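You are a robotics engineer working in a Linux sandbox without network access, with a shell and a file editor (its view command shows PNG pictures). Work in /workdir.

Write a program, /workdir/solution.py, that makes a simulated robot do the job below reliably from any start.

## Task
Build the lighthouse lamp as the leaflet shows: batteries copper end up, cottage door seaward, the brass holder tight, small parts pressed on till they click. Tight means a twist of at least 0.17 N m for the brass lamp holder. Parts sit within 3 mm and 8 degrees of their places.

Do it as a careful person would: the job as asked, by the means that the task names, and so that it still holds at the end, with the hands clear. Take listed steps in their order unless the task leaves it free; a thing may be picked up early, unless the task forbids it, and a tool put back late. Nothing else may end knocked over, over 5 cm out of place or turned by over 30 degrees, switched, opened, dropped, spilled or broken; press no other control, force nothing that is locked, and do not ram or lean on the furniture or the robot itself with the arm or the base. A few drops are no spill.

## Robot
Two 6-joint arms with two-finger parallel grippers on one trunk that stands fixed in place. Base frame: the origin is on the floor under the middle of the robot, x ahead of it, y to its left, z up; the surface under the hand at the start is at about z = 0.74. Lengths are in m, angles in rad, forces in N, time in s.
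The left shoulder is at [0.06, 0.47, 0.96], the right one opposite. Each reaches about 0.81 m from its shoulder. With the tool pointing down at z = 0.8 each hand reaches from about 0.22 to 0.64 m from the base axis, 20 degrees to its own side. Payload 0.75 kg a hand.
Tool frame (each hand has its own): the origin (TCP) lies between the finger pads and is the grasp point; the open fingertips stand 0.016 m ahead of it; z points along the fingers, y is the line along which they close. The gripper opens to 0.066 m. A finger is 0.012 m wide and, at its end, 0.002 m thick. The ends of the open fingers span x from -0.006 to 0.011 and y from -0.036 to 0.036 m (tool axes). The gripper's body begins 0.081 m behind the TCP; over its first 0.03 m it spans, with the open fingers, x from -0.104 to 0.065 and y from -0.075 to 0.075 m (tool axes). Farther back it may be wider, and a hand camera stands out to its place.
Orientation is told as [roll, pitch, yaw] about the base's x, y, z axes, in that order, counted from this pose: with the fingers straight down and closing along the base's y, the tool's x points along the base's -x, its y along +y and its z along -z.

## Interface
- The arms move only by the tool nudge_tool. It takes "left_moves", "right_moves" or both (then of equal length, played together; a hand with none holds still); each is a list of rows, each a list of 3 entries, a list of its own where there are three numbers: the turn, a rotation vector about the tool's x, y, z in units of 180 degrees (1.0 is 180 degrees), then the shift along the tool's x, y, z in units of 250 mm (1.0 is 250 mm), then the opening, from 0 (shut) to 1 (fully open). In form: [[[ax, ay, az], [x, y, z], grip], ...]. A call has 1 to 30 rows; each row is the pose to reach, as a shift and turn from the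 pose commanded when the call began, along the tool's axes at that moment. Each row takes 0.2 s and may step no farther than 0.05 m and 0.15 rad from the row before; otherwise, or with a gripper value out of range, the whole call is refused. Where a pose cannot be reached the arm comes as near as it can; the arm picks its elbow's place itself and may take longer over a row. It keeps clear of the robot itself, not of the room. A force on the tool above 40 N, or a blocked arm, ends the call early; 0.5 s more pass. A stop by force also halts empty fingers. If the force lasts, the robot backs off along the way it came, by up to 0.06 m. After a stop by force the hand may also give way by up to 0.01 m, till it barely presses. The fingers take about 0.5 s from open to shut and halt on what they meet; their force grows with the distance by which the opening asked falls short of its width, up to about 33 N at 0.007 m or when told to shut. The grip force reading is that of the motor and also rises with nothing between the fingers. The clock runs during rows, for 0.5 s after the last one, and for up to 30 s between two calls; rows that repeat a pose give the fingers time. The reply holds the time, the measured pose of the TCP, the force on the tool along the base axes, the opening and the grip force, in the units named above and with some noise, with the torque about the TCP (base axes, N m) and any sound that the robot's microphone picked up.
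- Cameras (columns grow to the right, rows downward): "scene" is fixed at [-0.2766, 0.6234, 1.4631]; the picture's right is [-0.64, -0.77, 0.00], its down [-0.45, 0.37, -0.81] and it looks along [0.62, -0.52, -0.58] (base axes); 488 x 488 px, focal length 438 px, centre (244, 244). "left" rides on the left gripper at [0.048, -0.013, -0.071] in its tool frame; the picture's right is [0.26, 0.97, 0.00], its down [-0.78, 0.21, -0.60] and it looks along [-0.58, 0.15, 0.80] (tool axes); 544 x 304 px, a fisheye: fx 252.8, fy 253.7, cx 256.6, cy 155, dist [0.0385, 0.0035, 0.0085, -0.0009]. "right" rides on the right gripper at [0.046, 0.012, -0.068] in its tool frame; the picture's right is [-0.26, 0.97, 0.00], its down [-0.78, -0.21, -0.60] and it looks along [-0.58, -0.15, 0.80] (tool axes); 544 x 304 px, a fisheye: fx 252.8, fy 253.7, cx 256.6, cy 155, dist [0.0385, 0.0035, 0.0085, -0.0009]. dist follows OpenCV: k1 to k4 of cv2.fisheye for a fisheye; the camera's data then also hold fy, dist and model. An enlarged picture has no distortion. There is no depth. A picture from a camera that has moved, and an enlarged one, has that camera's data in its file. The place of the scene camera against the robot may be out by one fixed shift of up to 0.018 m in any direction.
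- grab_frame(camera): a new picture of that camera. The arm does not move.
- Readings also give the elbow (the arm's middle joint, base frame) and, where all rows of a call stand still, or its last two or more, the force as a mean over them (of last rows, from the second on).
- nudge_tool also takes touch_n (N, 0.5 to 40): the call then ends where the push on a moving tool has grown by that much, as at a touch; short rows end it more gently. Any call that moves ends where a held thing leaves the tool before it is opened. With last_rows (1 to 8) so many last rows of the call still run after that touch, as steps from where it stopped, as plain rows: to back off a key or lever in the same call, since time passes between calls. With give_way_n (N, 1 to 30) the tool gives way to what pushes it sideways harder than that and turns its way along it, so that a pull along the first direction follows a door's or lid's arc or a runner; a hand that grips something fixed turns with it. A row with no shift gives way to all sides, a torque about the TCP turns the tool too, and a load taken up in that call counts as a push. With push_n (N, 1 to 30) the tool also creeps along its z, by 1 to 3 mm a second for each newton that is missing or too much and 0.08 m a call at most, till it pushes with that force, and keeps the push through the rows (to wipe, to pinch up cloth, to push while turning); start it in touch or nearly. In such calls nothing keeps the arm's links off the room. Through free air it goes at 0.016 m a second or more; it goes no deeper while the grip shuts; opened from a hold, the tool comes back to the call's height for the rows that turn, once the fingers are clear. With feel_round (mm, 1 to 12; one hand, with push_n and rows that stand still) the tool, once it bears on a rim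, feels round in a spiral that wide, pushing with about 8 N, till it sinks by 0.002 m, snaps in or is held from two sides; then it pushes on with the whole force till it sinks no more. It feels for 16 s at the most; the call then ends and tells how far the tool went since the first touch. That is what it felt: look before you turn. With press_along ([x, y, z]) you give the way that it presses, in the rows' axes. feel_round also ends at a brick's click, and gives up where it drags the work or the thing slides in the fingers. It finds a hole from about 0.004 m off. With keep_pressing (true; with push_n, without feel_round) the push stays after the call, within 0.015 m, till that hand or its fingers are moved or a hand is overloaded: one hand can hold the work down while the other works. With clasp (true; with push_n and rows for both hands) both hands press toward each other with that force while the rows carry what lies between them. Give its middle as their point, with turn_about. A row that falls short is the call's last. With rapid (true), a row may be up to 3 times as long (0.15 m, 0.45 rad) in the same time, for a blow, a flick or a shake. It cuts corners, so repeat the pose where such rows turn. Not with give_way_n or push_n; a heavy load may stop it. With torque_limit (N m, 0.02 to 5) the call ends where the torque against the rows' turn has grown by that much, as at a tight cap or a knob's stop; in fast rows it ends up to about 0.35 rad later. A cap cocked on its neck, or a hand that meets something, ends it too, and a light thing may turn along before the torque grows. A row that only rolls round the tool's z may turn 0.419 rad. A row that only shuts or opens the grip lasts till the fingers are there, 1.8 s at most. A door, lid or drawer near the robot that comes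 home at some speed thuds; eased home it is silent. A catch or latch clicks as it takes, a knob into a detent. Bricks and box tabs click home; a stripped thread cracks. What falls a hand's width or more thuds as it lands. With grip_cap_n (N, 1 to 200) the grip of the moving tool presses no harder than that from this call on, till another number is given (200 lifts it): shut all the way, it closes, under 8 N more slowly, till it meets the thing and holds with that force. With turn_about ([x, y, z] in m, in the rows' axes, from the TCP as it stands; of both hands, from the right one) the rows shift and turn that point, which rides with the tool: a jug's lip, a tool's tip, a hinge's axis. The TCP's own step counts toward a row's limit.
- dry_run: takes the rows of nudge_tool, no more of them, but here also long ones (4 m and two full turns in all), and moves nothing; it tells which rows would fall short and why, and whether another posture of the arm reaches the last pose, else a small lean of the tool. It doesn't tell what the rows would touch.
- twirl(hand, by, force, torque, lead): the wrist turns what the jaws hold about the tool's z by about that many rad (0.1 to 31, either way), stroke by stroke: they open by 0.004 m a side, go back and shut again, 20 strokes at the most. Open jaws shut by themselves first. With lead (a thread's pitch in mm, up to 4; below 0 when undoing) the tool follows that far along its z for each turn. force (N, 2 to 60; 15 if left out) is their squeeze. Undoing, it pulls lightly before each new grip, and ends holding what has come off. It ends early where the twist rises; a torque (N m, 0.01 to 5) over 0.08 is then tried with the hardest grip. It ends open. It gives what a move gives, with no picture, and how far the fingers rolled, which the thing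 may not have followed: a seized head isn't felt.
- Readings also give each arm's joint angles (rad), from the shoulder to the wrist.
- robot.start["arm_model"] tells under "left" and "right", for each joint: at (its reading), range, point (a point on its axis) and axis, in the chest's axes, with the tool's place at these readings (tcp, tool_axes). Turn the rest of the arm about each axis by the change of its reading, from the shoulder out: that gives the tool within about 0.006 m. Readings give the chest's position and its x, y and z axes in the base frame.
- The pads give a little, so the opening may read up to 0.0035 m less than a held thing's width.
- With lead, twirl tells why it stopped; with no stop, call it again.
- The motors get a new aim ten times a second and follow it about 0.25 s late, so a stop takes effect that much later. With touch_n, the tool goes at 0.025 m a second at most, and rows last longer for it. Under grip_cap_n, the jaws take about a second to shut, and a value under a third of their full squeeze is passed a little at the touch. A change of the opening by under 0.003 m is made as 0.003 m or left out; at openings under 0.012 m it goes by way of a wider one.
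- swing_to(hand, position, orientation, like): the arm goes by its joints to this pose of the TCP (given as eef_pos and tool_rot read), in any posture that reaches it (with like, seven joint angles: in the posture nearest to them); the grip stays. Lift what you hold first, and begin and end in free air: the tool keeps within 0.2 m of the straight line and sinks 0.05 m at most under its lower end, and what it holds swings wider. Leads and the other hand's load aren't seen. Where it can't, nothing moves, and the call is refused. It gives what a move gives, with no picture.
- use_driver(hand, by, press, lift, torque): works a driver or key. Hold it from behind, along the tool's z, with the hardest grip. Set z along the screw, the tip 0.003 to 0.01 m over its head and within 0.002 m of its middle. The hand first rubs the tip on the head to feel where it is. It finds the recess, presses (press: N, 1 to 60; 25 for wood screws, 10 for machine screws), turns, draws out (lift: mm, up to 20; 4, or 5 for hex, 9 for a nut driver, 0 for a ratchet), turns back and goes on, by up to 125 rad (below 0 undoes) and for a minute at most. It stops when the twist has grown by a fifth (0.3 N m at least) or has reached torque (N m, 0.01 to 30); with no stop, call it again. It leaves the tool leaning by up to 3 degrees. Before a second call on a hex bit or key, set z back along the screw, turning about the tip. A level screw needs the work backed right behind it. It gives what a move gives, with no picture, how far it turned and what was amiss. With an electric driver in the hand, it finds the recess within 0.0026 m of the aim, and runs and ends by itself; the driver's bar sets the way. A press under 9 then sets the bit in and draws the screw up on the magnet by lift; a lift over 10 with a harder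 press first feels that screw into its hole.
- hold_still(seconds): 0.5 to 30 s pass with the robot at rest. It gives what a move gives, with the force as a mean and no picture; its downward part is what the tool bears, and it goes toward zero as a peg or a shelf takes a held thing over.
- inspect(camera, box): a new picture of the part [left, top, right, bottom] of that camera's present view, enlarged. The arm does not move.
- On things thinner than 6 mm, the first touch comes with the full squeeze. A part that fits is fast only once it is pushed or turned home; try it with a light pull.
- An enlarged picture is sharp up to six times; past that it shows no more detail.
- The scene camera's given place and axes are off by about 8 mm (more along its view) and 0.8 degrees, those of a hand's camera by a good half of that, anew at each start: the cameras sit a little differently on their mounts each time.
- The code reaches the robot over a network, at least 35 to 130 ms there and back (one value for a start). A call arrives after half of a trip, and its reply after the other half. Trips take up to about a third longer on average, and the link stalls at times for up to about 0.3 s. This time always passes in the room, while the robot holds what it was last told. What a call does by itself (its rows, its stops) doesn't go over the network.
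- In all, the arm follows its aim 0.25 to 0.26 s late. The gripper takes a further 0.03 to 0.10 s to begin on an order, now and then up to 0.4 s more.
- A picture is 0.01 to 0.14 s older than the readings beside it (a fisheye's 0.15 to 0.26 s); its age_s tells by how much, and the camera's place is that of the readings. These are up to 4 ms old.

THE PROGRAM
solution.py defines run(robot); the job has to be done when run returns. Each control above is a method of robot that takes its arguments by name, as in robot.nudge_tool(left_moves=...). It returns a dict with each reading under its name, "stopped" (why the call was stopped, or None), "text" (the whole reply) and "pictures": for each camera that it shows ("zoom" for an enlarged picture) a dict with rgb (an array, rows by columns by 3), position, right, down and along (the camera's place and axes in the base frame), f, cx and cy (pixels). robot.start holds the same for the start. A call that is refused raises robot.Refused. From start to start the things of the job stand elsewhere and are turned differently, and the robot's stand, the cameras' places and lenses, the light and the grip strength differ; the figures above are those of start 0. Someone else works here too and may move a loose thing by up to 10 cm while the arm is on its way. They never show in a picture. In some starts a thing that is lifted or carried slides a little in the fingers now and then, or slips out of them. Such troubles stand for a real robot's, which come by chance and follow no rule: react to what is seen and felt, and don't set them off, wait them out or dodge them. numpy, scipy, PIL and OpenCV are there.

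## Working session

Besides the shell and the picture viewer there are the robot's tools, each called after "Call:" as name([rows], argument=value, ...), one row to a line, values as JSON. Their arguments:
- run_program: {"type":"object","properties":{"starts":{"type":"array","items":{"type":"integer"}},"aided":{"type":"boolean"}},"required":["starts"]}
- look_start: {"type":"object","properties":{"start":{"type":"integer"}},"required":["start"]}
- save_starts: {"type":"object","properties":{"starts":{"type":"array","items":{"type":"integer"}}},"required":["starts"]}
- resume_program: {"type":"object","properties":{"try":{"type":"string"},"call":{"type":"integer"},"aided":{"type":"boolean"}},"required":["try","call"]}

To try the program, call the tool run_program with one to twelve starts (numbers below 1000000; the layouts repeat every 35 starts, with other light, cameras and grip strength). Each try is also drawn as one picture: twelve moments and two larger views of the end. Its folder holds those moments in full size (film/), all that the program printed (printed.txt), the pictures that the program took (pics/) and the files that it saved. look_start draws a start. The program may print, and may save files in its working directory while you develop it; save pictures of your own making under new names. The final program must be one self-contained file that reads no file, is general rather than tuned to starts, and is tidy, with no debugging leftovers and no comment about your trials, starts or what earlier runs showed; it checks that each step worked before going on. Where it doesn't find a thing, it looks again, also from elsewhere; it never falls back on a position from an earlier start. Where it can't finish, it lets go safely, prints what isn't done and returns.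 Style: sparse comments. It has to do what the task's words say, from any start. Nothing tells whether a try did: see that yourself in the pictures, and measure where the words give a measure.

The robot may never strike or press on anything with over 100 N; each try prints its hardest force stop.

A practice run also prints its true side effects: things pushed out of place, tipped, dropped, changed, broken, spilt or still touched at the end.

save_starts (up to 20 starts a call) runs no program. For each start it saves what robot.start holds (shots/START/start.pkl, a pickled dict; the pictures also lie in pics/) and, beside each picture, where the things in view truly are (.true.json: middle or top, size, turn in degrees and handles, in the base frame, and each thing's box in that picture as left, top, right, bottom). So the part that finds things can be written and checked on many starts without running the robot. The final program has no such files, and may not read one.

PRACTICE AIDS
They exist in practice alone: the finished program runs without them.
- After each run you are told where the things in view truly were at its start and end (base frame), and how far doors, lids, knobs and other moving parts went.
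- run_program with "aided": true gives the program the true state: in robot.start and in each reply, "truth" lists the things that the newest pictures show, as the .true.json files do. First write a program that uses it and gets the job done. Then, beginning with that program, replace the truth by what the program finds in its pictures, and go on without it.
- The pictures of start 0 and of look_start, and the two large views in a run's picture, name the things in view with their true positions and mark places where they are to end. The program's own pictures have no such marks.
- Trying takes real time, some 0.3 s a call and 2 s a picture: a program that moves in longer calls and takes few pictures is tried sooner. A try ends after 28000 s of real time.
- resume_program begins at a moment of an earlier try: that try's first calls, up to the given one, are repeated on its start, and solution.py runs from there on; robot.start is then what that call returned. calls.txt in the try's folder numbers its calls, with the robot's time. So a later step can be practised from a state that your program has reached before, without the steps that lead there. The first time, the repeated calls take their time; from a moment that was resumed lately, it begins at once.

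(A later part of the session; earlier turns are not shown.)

```bash
cd /workdir && ls -la . src tools exp | head -120 && wc -l src/*.py tools/*.py && cat solution.py
```

```text
.:
total 44
drwxr-xr-x 10 agent agent 4096 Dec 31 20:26 .
drwxr-xr-x 22 root  root  4096 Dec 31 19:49 ..
drwxr-xr-x  2 agent agent 4096 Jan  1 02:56 exp
drwxr-xr-x  2 agent agent 4096 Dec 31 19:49 pics
drwxr-xr-x 33 agent agent 4096 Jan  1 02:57 runs
drwxr-xr-x 37 agent agent 4096 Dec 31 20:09 shots
-rw-r--r--  1 agent agent 1192 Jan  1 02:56 solution.py
drwxr-xr-x  2 agent agent 4096 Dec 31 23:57 src
drwxr-xr-x  3 agent agent 4096 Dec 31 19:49 start0
drwxr-xr-x  3 agent agent 4096 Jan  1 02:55 tools
drwxr-xr-x  2 agent agent 4096 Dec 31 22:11 v

exp:
total 12668
drwxr-xr-x  2 agent agent     4096 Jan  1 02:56 .
drwxr-xr-x 10 agent agent     4096 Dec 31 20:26 ..
-rw-r--r--  1 agent agent    11322 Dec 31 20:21 base1.pkl
-rw-r--r--  1 agent agent     2443 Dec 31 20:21 base1.py
-rw-r--r--  1 agent agent    11957 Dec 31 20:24 base2.pkl
-rw-r--r--  1 agent agent     1593 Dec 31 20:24 base2.py
-rw-r--r--  1 agent agent    12087 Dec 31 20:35 base3.pkl
-rw-r--r--  1 agent agent      819 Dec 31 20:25 base3.py
-rw-r--r--  1 agent agent     3346 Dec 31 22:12 cal1.py
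-rw-r--r--  1 agent agent   243222 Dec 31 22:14 cal2.pkl
-rw-r--r--  1 agent agent     1790 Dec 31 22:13 cal2.py
-rw-r--r--  1 agent agent     2064 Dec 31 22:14 cal3.py
-rw-r--r--  1 agent agent      743 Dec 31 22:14 cal4.py
-rw-r--r--  1 agent agent    49061 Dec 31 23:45 cal5.pkl
-rw-r--r--  1 agent agent      683 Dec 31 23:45 cal5.py
-rw-r--r--  1 agent agent     1312 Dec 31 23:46 cal6.py
-rw-r--r--  1 agent agent 12433194 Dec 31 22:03 carve.pkl
-rw-r--r--  1 agent agent     1160 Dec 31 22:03 carve.py
-rw-r--r--  1 agent agent     1329 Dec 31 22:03 carve2.py
-rw-r--r--  1 agent agent      501 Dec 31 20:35 chk.py
-rw-r--r--  1 agent agent     2035 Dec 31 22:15 col1.py
-rw-r--r--  1 agent agent     2084 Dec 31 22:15 col2.py
-rw-r--r--  1 agent agent     1757 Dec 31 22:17 det1.py
-rw-r--r--  1 agent agent      737 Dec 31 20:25 err1.py
-rw-r--r--  1 agent agent     2453 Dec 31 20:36 err2.py
-rw-r--r--  1 agent agent     1463 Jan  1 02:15 feel.py
-rw-r--r--  1 agent agent     2158 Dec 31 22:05 fing1.py
-rw-r--r--  1 agent agent     1619 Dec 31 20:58 fric1.py
-rw-r--r--  1 agent agent      893 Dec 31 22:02 fric2.py
-rw-r--r--  1 agent agent     1503 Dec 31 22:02 fric3.py
-rw-r--r--  1 agent agent     1225 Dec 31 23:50 leaf1.py
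-rw-r--r--  1 agent agent     1205 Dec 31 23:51 leaf2.py
-rw-r--r--  1 agent agent      466 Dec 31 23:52 leaf3.py
-rw-r--r--  1 agent agent      733 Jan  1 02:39 mv.py
-rw-r--r--  1 agent agent     1031 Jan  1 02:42 n1.py
-rw-r--r--  1 agent agent    50849 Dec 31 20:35 obs7.pkl
-rw-r--r--  1 agent agent     5021 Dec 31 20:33 parts1.py
-rw-r--r--  1 agent agent     3182 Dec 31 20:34 parts2.py
-rw-r--r--  1 agent agent      977 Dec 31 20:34 parts3.py
-rw-r--r--  1 agent agent      607 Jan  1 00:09 s1.py
-rw-r--r--  1 agent agent     2059 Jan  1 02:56 sh2.py
-rw-r--r--  1 agent agent      829 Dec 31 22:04 stiff.py
-rw-r--r--  1 agent agent      483 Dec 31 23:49 stiff2.py

src:
total 104
drwxr-xr-x  2 agent agent  4096 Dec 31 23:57 .
drwxr-xr-x 10 agent agent  4096 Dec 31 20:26 ..
-rw-r--r--  1 agent agent  2389 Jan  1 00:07 a_geo.py
-rw-r--r--  1 agent agent  5236 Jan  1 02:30 b_mesh.py
-rw-r--r--  1 agent agent  8068 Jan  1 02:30 c_parts.py
-rw-r--r--  1 agent agent  9185 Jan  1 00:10 d_view.py
-rw-r--r--  1 agent agent  9665 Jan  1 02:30 e_arm.py
-rw-r--r--  1 agent agent  4668 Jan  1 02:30 f_see.py
-rw-r--r--  1 agent agent  5215 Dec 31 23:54 g_room.py
-rw-r--r--  1 agent agent  6348 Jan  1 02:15 h_plan.py
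-rw-r--r--  1 agent agent 10222 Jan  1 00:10 i_survey.py
-rw-r--r--  1 agent agent  6669 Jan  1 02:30 j_hands.py
-rw-r--r--  1 agent agent  7306 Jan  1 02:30 k_job.py

tools:
total 60
drwxr-xr-x  3 agent agent 4096 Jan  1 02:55 .
drwxr-xr-x 10 agent agent 4096 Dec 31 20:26 ..
drwxr-xr-x  2 agent agent 4096 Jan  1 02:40 __pycache__
-rw-r--r--  1 agent agent 1167 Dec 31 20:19 cam.py
-rw-r--r--  1 agent agent 6604 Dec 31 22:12 dev.py
-rw-r--r--  1 agent agent 2524 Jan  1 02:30 hooks.py
-rw-r--r--  1 agent agent 3600 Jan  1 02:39 live.py
-rw-r--r--  1 agent agent  886 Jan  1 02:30 main.py
-rw-r--r--  1 agent agent  622 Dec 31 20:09 mont.py
-rw-r--r--  1 agent agent  688 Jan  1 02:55 raw.py
-rw-r--r--  1 agent agent 1158 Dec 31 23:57 show.py
-rw-r--r--  1 agent agent  353 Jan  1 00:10 sub.py
-rw-r--r--  1 agent agent 4205 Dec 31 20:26 xlib.py
  108 src/a_geo.py
   99 src/b_mesh.py
  160 src/c_parts.py
  167 src/d_view.py
  195 src/e_arm.py
   87 src/f_see.py
  100 src/g_room.py
  128 src/h_plan.py
  206 src/i_survey.py
  134 src/j_hands.py
  137 src/k_job.py
   24 tools/cam.py
   98 tools/dev.py
   30 tools/hooks.py
   59 tools/live.py
   16 tools/main.py
   12 tools/mont.py
   11 tools/raw.py
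   15 tools/show.py
    8 tools/sub.py
   76 tools/xlib.py
 1870 total
import sys; sys.path.insert(0,'/workdir/tools')
from live import *
def run(robot):
    a=Arm(robot,'left'); b=Arm(robot,'right'); a.sync(); b.sync(); rng=np.random.default_rng(0); out=[]
    b.follow(b.swing(b.joints,b.inverse(pose([.25,-.6,1.05],DOWN_TOOL))))
    a.follow(a.swing(a.joints,a.inverse(pose([.36,.2,.95],rot_z(-.5)@DOWN_TOOL))))
    q0=a.inverse(a.command); t=time.time()
    while len(out)<260:
        T=pose([rng.uniform(.1,.34),rng.uniform(-.12,.62),rng.uniform(.75,.86) if rng.random()<.7 else rng.uniform(.86,1.1)],rot_z(rng.uniform(-3.14,3.14))@rot_y(rng.uniform(-.9,.9))@DOWN_TOOL)
        q=a.inverse(T)
        if a.room(q)<.03: continue
        up=a.inverse(shifted(T,np.array([.08,0,.08])))
        if a.room(up)<.03 or np.abs(up-q).max()>1.2: continue
        Q=np.vstack([np.linspace(q0,up,13)[1:],np.linspace(up,q,19)[1:]])
        S=[inv(a.command)@X for X in a.forward(Q)]
        try: r=robot.dry_run(left_moves=[[(rotvec(X[:3,:3])/math.pi).tolist(),(X[:3,3]/.25).tolist(),1.] for X in S])
        except robot.Refused as e: r={'text':'REFUSED '+str(e)}
        out.append((Q,r['text']))
    log(time.time()-t,r.keys()); pickle.dump(out,open('log.pkl','wb'))
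```

```bash
cd /workdir && cat src/a_geo.py src/b_mesh.py src/c_parts.py
```

```text
"""Builds the lighthouse lamp of the leaflet with two soft arms, guided by their hand cameras."""
import itertools
import math

import cv2
import numpy as np
from scipy.optimize import least_squares
from scipy.spatial.transform import Rotation
from scipy.stats import theilslopes

TABLE = 0.74
UP = np.array([0.0, 0.0, 1.0])
DOWN_TOOL = np.diag([-1.0, 1.0, -1.0])
MM = 0.001


class Trouble(Exception):
    """A step that did not work out and may be tried again."""


# ---------------------------------------------------------------- geometry

def norm(v):
    return float(np.linalg.norm(v))


def unit(v):
    return np.asarray(v, float) / max(norm(v), 1e-12)


def wrap(a):
    return (a + math.pi) % (2 * math.pi) - math.pi


def rot(v):
    return cv2.Rodrigues(np.asarray(v, float))[0]


def rotvec(R):
    return Rotation.from_matrix(R).as_rotvec()


def rot_about(axis, a):
    R, i, j = np.zeros(np.shape(a) + (3, 3)), (axis + 1) % 3, (axis + 2) % 3
    R[..., axis, axis] = 1
    R[..., i, i] = R[..., j, j] = np.cos(a)
    R[..., j, i], R[..., i, j] = np.sin(a), -np.sin(a)
    return R


def rot_y(a):
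    return rot_about(1, a)


def rot_z(a):
    return rot_about(2, a)


def angle(a, b):
    return math.acos(np.clip(unit(a) @ unit(b), -1, 1))


def turn_onto(a, b):
    """The shortest turn that takes direction a to direction b."""
    return rot(unit(np.cross(a, b)) * angle(a, b))


def pose(p=(0, 0, 0), R=np.eye(3)):
    T = np.zeros(np.broadcast_shapes(np.shape(p)[:-1], np.shape(R)[:-2]) + (4, 4))
    T[..., :3, 3], T[..., :3, :3], T[..., 3, 3] = p, R, 1
    return T


def spin(a):
    return pose(R=rot_z(a))


def inv(T):
    R = np.swapaxes(T[..., :3, :3], -1, -2)
    return pose(-(R @ T[..., :3, 3:])[..., 0], R)


def apply(T, P):
    return np.asarray(P, float) @ T[:3, :3].T + T[:3, 3]


def shifted(T, d):
    return pose(T[..., :3, 3] + d, T[..., :3, :3])


def moved(T, step):
    """T shifted by step[:3] and turned about its own origin by step[3:]."""
    return pose(T[:3, 3] + step[:3], rot(step[3:]) @ rot(rotvec(T[:3, :3])))


def gap(A, B):
    """The step that takes pose B to pose A."""
    return np.concatenate([A[:3, 3] - B[:3, 3], rotvec(A[:3, :3] @ B[:3, :3].T)])


def between(A, B, count):
    return np.array([moved(B, gap(A, B) * k / count) for k in reversed(range(count))])


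def yaw_of(T):
    return math.atan2(T[1, 0], T[0, 0])


# ---------------------------------------------------------------- meshes

class Mesh:
    """Closed shells made of rings of points, and lines painted on them."""

    def __init__(self):
        self.V, self.F, self.paint = np.zeros((0, 3)), np.zeros((0, 3), int), np.zeros(0, str)
        self.lines = np.zeros((0, 3, 3))

    def loft(self, rings, paints):
        """Rings run anticlockwise seen from +z and follow the outside upward."""
        n, first = len(rings[0]), len(self.V)
        paints = [paints] * len(rings) if isinstance(paints, str) else paints
        self.V = np.vstack([self.V, *rings])
        i, j = np.arange(n), (np.arange(n) + 1) % n
        for k in range(len(rings) - 1):
            a, b = first + k * n, first + (k + 1) * n
            self.F = np.vstack([self.F, np.c_[a + i, a + j, b + j], np.c_[a + i, b + j, b + i]])
            self.paint = np.r_[self.paint, np.full(2 * n, paints[k])]
        return self

    def lathe(self, profile, paints, at=(0, 0), n=32):
        """The profile is r, z, r, z, ... in mm."""
        t = np.arange(n) * 2 * math.pi / n
        return self.loft([np.c_[at[0] + r * np.cos(t), at[1] + r * np.sin(t), np.full(n, z)] * MM
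                          for r, z in np.reshape(profile, (-1, 2))], paints)

    def block(self, profile, paints, at=(0, 0)):
        """The profile is half length, half width, z, ... in mm."""
        return self.loft([np.array([[at[0] + a * i, at[1] + b * j, z] for i, j in ((1, -1), (1, 1), (-1, 1), (-1, -1))]) * MM
                          for a, b, z in np.reshape(profile, (-1, 3))], paints)

    def line(self, points, normal=UP):
        P = np.asarray(points, float) * MM
        self.lines = np.vstack([self.lines, np.stack([P[:-1], P[1:], np.broadcast_to(normal, P[1:].shape)], 1)])
        return self

    def done(self, crease=0.6):
        self.V, index = np.unique(np.round(self.V, 6) + 0.0, axis=0, return_inverse=True)
        F = index.ravel()[self.F]
        N = np.cross(self.V[F[:, 1]] - self.V[F[:, 0]], self.V[F[:, 2]] - self.V[F[:, 0]])
        keep = np.linalg.norm(N, axis=1) > 1e-12
        self.F, self.paint = F[keep], self.paint[keep]
        self.N = N[keep] / np.linalg.norm(N[keep], axis=1)[:, None]
        owner = {(int(f[k]), int(f[(k + 1) % 3])): i for i, f in enumerate(self.F) for k in range(3)}
        E = np.array([(a, b, i, owner[b, a]) for (a, b), i in owner.items() if a < b and (b, a) in owner])
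        bend = np.sum(self.N[E[:, 2]] * self.N[E[:, 3]], axis=1)
        painted = self.paint[E[:, 2]] != self.paint[E[:, 3]]
        keep = (bend < 0.99999) | painted
        self.E, self.sharp = E[keep], ((bend < math.cos(crease)) | painted)[keep]
        return self.measured()

    @staticmethod
    def joined(solids):
        mesh = Mesh()
        mesh.E, mesh.N, mesh.sharp = np.zeros((0, 4), int), np.zeros((0, 3)), np.zeros(0, bool)
        for part, T in solids:
            mesh.E = np.vstack([mesh.E, part.E + np.repeat([len(mesh.V), len(mesh.F)], 2)])
            mesh.F, mesh.V = np.vstack([mesh.F, part.F + len(mesh.V)]), np.vstack([mesh.V, apply(T, part.V)])
            mesh.N, mesh.sharp, mesh.paint = np.vstack([mesh.N, part.N @ T[:3, :3].T]), np.r_[mesh.sharp, part.sharp], np.r_[mesh.paint, part.paint]
            mesh.lines = np.vstack([mesh.lines, part.lines @ T[:3, :3].T + np.outer((1, 1, 0), T[:3, 3])])
        return mesh.measured()

    def measured(self):
        self.middle = (self.V.min(0) + self.V.max(0)) / 2
        self.radius = np.linalg.norm(self.V - self.middle, axis=1).max()
        return self

    def facing(self, eye):
        return np.sum(self.N * (eye - self.V[self.F[:, 0]]), axis=1) > 0

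    def edges(self, eye):
        """Ends of the edges that show from the eye, with 1 for outlines and paint and less for creases."""
        front = self.facing(eye)
        a, b = front[self.E[:, 2]], front[self.E[:, 3]]
        keep = (a != b) | (a & self.sharp)
        E = self.E[keep]
        weight = np.where((a != b)[keep] | (self.paint[E[:, 2]] != self.paint[E[:, 3]]), 1.0, 0.4)
        L = self.lines[np.sum(self.lines[:, 2] * (eye - self.lines[:, 0]), axis=1) > 0]
        return (np.vstack([self.V[E[:, 0]], L[:, 0]]), np.vstack([self.V[E[:, 1]], L[:, 1]]),
                np.concatenate([weight, np.ones(len(L))]))

    def cast(self, eye, rays):
        """For each ray the multiple of it at which it first meets the mesh, and that face."""
        depth, face = np.full(len(rays), np.inf), np.zeros(len(rays), int)
        to = self.middle - eye
        near = np.flatnonzero(np.linalg.norm(np.cross(rays, to), axis=1) < self.radius * np.linalg.norm(rays, axis=1))
        front = np.flatnonzero(self.facing(eye))
        if len(near) and len(front):
            a, b, c = (self.V[self.F[front, k]] - eye for k in range(3))
            D = rays[near]
            i, j = np.nonzero((D @ np.cross(a, b).T <= 0) & (D @ np.cross(b, c).T <= 0) & (D @ np.cross(c, a).T <= 0))
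            N = self.N[front[j]]
            t = np.sum(N * a[j], axis=1) / np.minimum(np.sum(N * D[i], axis=1), -1e-12)
            order = np.argsort(-t)
            depth[near[i[order]]], face[near[i[order]]] = t[order], front[j[order]]
        return depth, face


# ---------------------------------------------------------------- the kit

def finger_mesh(width):
    mesh = Mesh()
    for side in (1, -1):
        rings = []
        for x0, x1, y0, y1, z in ((-24, 25, 6, 29, -47), (-15.8, 16.8, 4, 20.35, -25), (-1.05, 8.9, -0.07, 1.58, 16.1)):
            a, b = sorted(side * (width / MM / 2 + y) for y in (y0, y1))
            rings.append(np.array([[x1, a, z], [x1, b, z], [x0, b, z], [x0, a, z]]) * MM)
        mesh.loft([np.tile(rings[0].mean(0), (4, 1)), *rings, np.tile(rings[-1].mean(0), (4, 1))], "black")
    return mesh.done()


def circle(x, y, r, z):
    t = np.linspace(0, 2 * math.pi, 25)
    return np.c_[x + r * np.cos(t), y + r * np.sin(t), np.full(25, z)]


ROD, CELLS, BUOY_PEG, BOAT_PEG = (18, 56), (24.15, -46), (-46, 12), (-43, -50)


def base_mesh():
    mesh = Mesh().block([0, 0, 2.5, 65.4, 102.5, 2.5, 67.4, 104.5, 4.5, 67.4, 104.5, 18.9, 67.3, 104.4, 19.4,
                         66.5, 103.6, 21.1, 64.4, 101.5, 22, 0, 0, 22], ["sand"] * 4 + ["land"] * 3)
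    mesh.lathe([0, 21.9, 34.6, 21.9, 34.6, 27, 24.1, 27, 24.1, 31.8, 0, 31.8], "stone", ROD)
    mesh.lathe([0, 31.7, 2.8, 31.7, 2.8, 159.4, 1.8, 160.4, 0, 160.4], "brass", ROD, 16)
    mesh.block([0, 0, 21.9, 20.45, 34.4, 21.9, 20.45, 34.4, 38, 0, 0, 38], "black", CELLS)
    for k in (-22, 0, 22):
        mesh.line(circle(CELLS[0], CELLS[1] + k, 7.57, 38))
    for peg in (BUOY_PEG, BOAT_PEG):
        mesh.lathe([0, 21.9, 2.65, 21.9, 2.65, 28.8, 0, 28.8], "brass", peg, 12)
    y = np.linspace(-101, 101, 61)
    mesh.line(np.c_[-21.5 - 2.05 * np.sin(y * math.pi / 35), y, np.full(61, 22)])
    mesh.line(np.c_[-28.55 - 1.64 * np.cos(y * math.pi / 26.25 - 0.32), y, np.full(61, 22)])
    return mesh.done(0.9)


def ring_mesh(r, paint):
    return Mesh().lathe([8, 6, r - 4.2, 6, r - 4.2, 0, r, 0, r - 2, 22, r - 6.5, 22, r - 6.5, 26, r - 8.5, 28, 8, 28, 8, 6], paint).done()


def cottage_mesh():
    return Mesh().block([34.7, 20.7, 0, 39, 25, 0, 39, 25, 58.6, 34.7, 20.7, 58.6, 34.7, 20.7, 0], ["white"] * 3 + ["any"]).done()


def roof_mesh():
    mesh = Mesh().block([0, 0, 0, 34, 20, 0, 34, 20, 7.3, 43, 27.9, 7.3, 43, 27.9, 15.3, 43, 8, 29.4, 0, 0, 29.4], "slate")
    return mesh.lathe([0, 29.3, 2.85, 29.3, 2.85, 37, 0, 37], "brass", n=12).done(0.5)


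def dome_mesh():
    mesh = Mesh().lathe([0, 0, 17, 0, 17, 7, 25, 7, 25, 16, 17.6, 24.5, 8, 29.3, 0, 30.3], "red")
    return mesh.lathe([0, 30, 2.9, 30, 2.9, 38, 0, 38], "brass", n=12).done()


def boat_mesh():
    def plan(a, c, b, z):
        return np.array([[a, 0, z], [c, b, z], [-c, b, z], [-a, 0, z], [-c, -b, z], [c, -b, z]]) * MM
    mesh = Mesh().loft([plan(0, 0, 0, 0), plan(23, 9, 7.3, 0), plan(33, 13, 10.5, 15), plan(0, 0, 0, 15)], "blue")
    return mesh.block([0, 0, 14.9, 11.5, 7, 14.9, 11.5, 7, 21, 0, 0, 21], "white").done()


def rack_mesh():
    mesh = Mesh().block([0, 0, 0, 89, 24.5, 0, 89, 24.5, 14.5, 0, 0, 14.5], "any")
    for x, r in ((-65, 7.5), (-21.5, 7.5), (22, 7.5), (65, 4.7)):
        mesh.lathe([r, 14.5, r, 14.6, 0, 14.6], "hole", (x, 0), 16)
    return mesh.done()


def lathe(profile, paints):
    return Mesh().lathe(profile, paints, n=24).done()


def leaflet_mesh():
    z = np.arange(0, 265, 11)
    rings = [np.array([[0.58 * h + x, y, h] for x, y in ((12, -213), (12, 213), (-3, 213), (-3, -213))]) * MM for h in z]
    return Mesh().loft([rings[0] * (1, 0, 1), *rings, rings[-1] * (1, 0, 1)], "any").done()


class Kind:
    """A sort of part: its shape, the paint it is spotted by, the height and width of its grip in mm,
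    and the tilts at which it rests on the table. turns counts the turns about its axis that look alike, 0 for any."""

    def __init__(self, name, mesh, paint, grip=(0, 0), tilts=(0,), turns=0, count=1):
        self.name, self.mesh, self.paint, self.turns, self.count = name, mesh, paint, turns, count
        self.tilts, self.size = np.radians(tilts), mesh.V.max(0)
        self.grip, self.width = UP * grip[0] * MM, grip[1] * MM

    def resting(self, xy, tilt, yaw):
        R = rot_z(yaw) @ rot_y(tilt)
        return pose([*(xy[:2] - (R @ self.mesh.middle)[:2]), TABLE - (self.mesh.V @ R[2]).min()], R)

    def yaws(self, tilt):
        """The turns about the vertical that look different."""
        return np.arange(0, 2 * math.pi / (1 if tilt else self.turns), math.pi / 12) if tilt or self.turns else [0.0]


BASE, LEAFLET = base_mesh(), leaflet_mesh()
KINDS = {kind.name: kind for kind in [
    Kind("battery", lathe([0, 0, 7, 0, 7, 33, 7, 48.3, 2.4, 48.3, 2.4, 50, 0, 50], ["navy"] * 2 + ["copper"] * 2 + ["any"] * 2),
         "navy", (33, 14), (0, 90), count=3),
    Kind("buoy", lathe([0, 9, 3.4, 9, 3.4, 1.25, 4.65, 0, 10, 0, 10, 11, 4, 26, 3, 30, 0, 30], "yellow"), "brass", (7, 20), (0, 90, 110)),
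    Kind("boat", boat_mesh(), "navy", (12, 21), turns=2),
    Kind("cottage", cottage_mesh(), "white", (45, 50), turns=2),
    Kind("roof", roof_mesh(), "slate", (13, 56), turns=2),
    Kind("chimney", lathe([0, 9, 3.3, 9, 3.3, 1.2, 4.5, 0, 7, 0, 7, 18.4, 0, 18.4], "copper"), "copper", (11, 14), (0, 90)),
    *(Kind(f"ring {2 * r + 1}", ring_mesh(r, paint), paint, (13, 2 * r - 1))
      for r, paint in zip(range(29, 20, -2), itertools.cycle(("white", "red")))),
    Kind("gallery", lathe([4, 0, 21, 0, 28, 7, 28, 18.8, 23.6, 18.8, 21.7, 16.9, 21.7, 11.5, 4, 11.5, 4, 0], "black"), "black", (14, 56)),
    Kind("holder", lathe([0, 0, 8.4, 0, 8.4, 9, 11.7, 9, 11.7, 22, 4.2, 22, 4.2, 14, 0, 14], "brass"), "brass", (17, 23)),
    Kind("bulb", lathe([0, 0, 4, 0, 4, 7, 8, 7, 8, 17, 8, 23, 4.8, 29, 0, 30], ["white"] * 4 + ["cream"] * 3), "white", (17, 16), (90,)),
    Kind("glass", lathe([17.8, 0, 21, 0, 21, 4, 21, 50, 21, 54, 17.8, 54, 17.8, 50, 17.8, 4, 17.8, 0],
                        ["black", "black", "glass", "black", "black", "black", "glass", "black"]), "black", (42, 42)),
    Kind("dome", dome_mesh(), "red", (13, 50)),
    Kind("finial", lathe([0, 9, 3.3, 9, 3.3, 1.2, 4.5, 0, 6.8, 0, 6.8, 11.5, 3.5, 17.2, 0, 20], "brass"), "brass", (8, 14), (0, 90)),
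    Kind("rack", rack_mesh(), "hole", turns=1)]}


# What tells the two ends of a part apart: the mark's middle and normal, a plain spot beside it, and the half turn that hides it.
MARKS = {"cottage": ((0, -0.025, 0.016), (0, -1, 0), (0.016, -0.025, 0.012), spin(math.pi)),
         "chimney": ((0, 0, 0), (0, 0, -1), (0, 0.0058, 0), pose([0, 0, 0.0184], rot_y(math.pi)))}


class Thing:
    def __init__(self, kind, T, quality=0.0):
        self.kind, self.mesh, self.T, self.quality = kind, kind.mesh, T, quality
        self.ends_known = kind.name not in MARKS

    @property
    def middle(self):
        return apply(self.T, self.mesh.middle)

    @property
    def tilt(self):
        return angle(self.T[:3, 2], UP)


class Seat:
    """A part's place on the base, in mm, and the kind that carries it there. entry is the length of its close fit.
    A fit without a lead-in is started at a slant: above 0 for a plug, below 0 for a sleeve."""

    def __init__(self, name, xy, z, entry, on=None, yaw=0.0, slant=0.0, clicks=False):
        self.kind, self.T = KINDS[name], pose(np.array([*xy, z]) * MM, rot_z(yaw))
        self.entry, self.on, self.slant, self.clicks = entry * MM, on, slant, clicks


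SEATS = [
    *(Seat("battery", (CELLS[0], CELLS[1] + k), 22, 16, slant=0.14) for k in (22, 0, -22)),
    Seat("buoy", BUOY_PEG, 22, 7, clicks=True),
    Seat("boat", BOAT_PEG, 22, 7, yaw=math.pi / 2, clicks=True),
    Seat("cottage", CELLS, 22, 16, yaw=-math.pi / 2, slant=-0.06),
    Seat("roof", CELLS, 73.3, 7.3, "cottage", yaw=-math.pi / 2, slant=0.06),
    Seat("chimney", CELLS, 102.7, 7.6, "roof", clicks=True),
    *(Seat(f"ring {59 - 4 * k}", ROD, 27 + 22 * k, 6, f"ring {63 - 4 * k}") for k in range(5)),
    Seat("gallery", ROD, 137, 6, "ring 43"),
    Seat("holder", ROD, 148.5, 12),
    Seat("bulb", ROD, 163.5, 7, "holder", clicks=True),
    Seat("glass", ROD, 148.5, 7.3, "gallery"),
    Seat("dome", ROD, 195.5, 7, "glass", slant=0.08),
    Seat("finial", ROD, 225.8, 7.7, "dome", clicks=True)]
```

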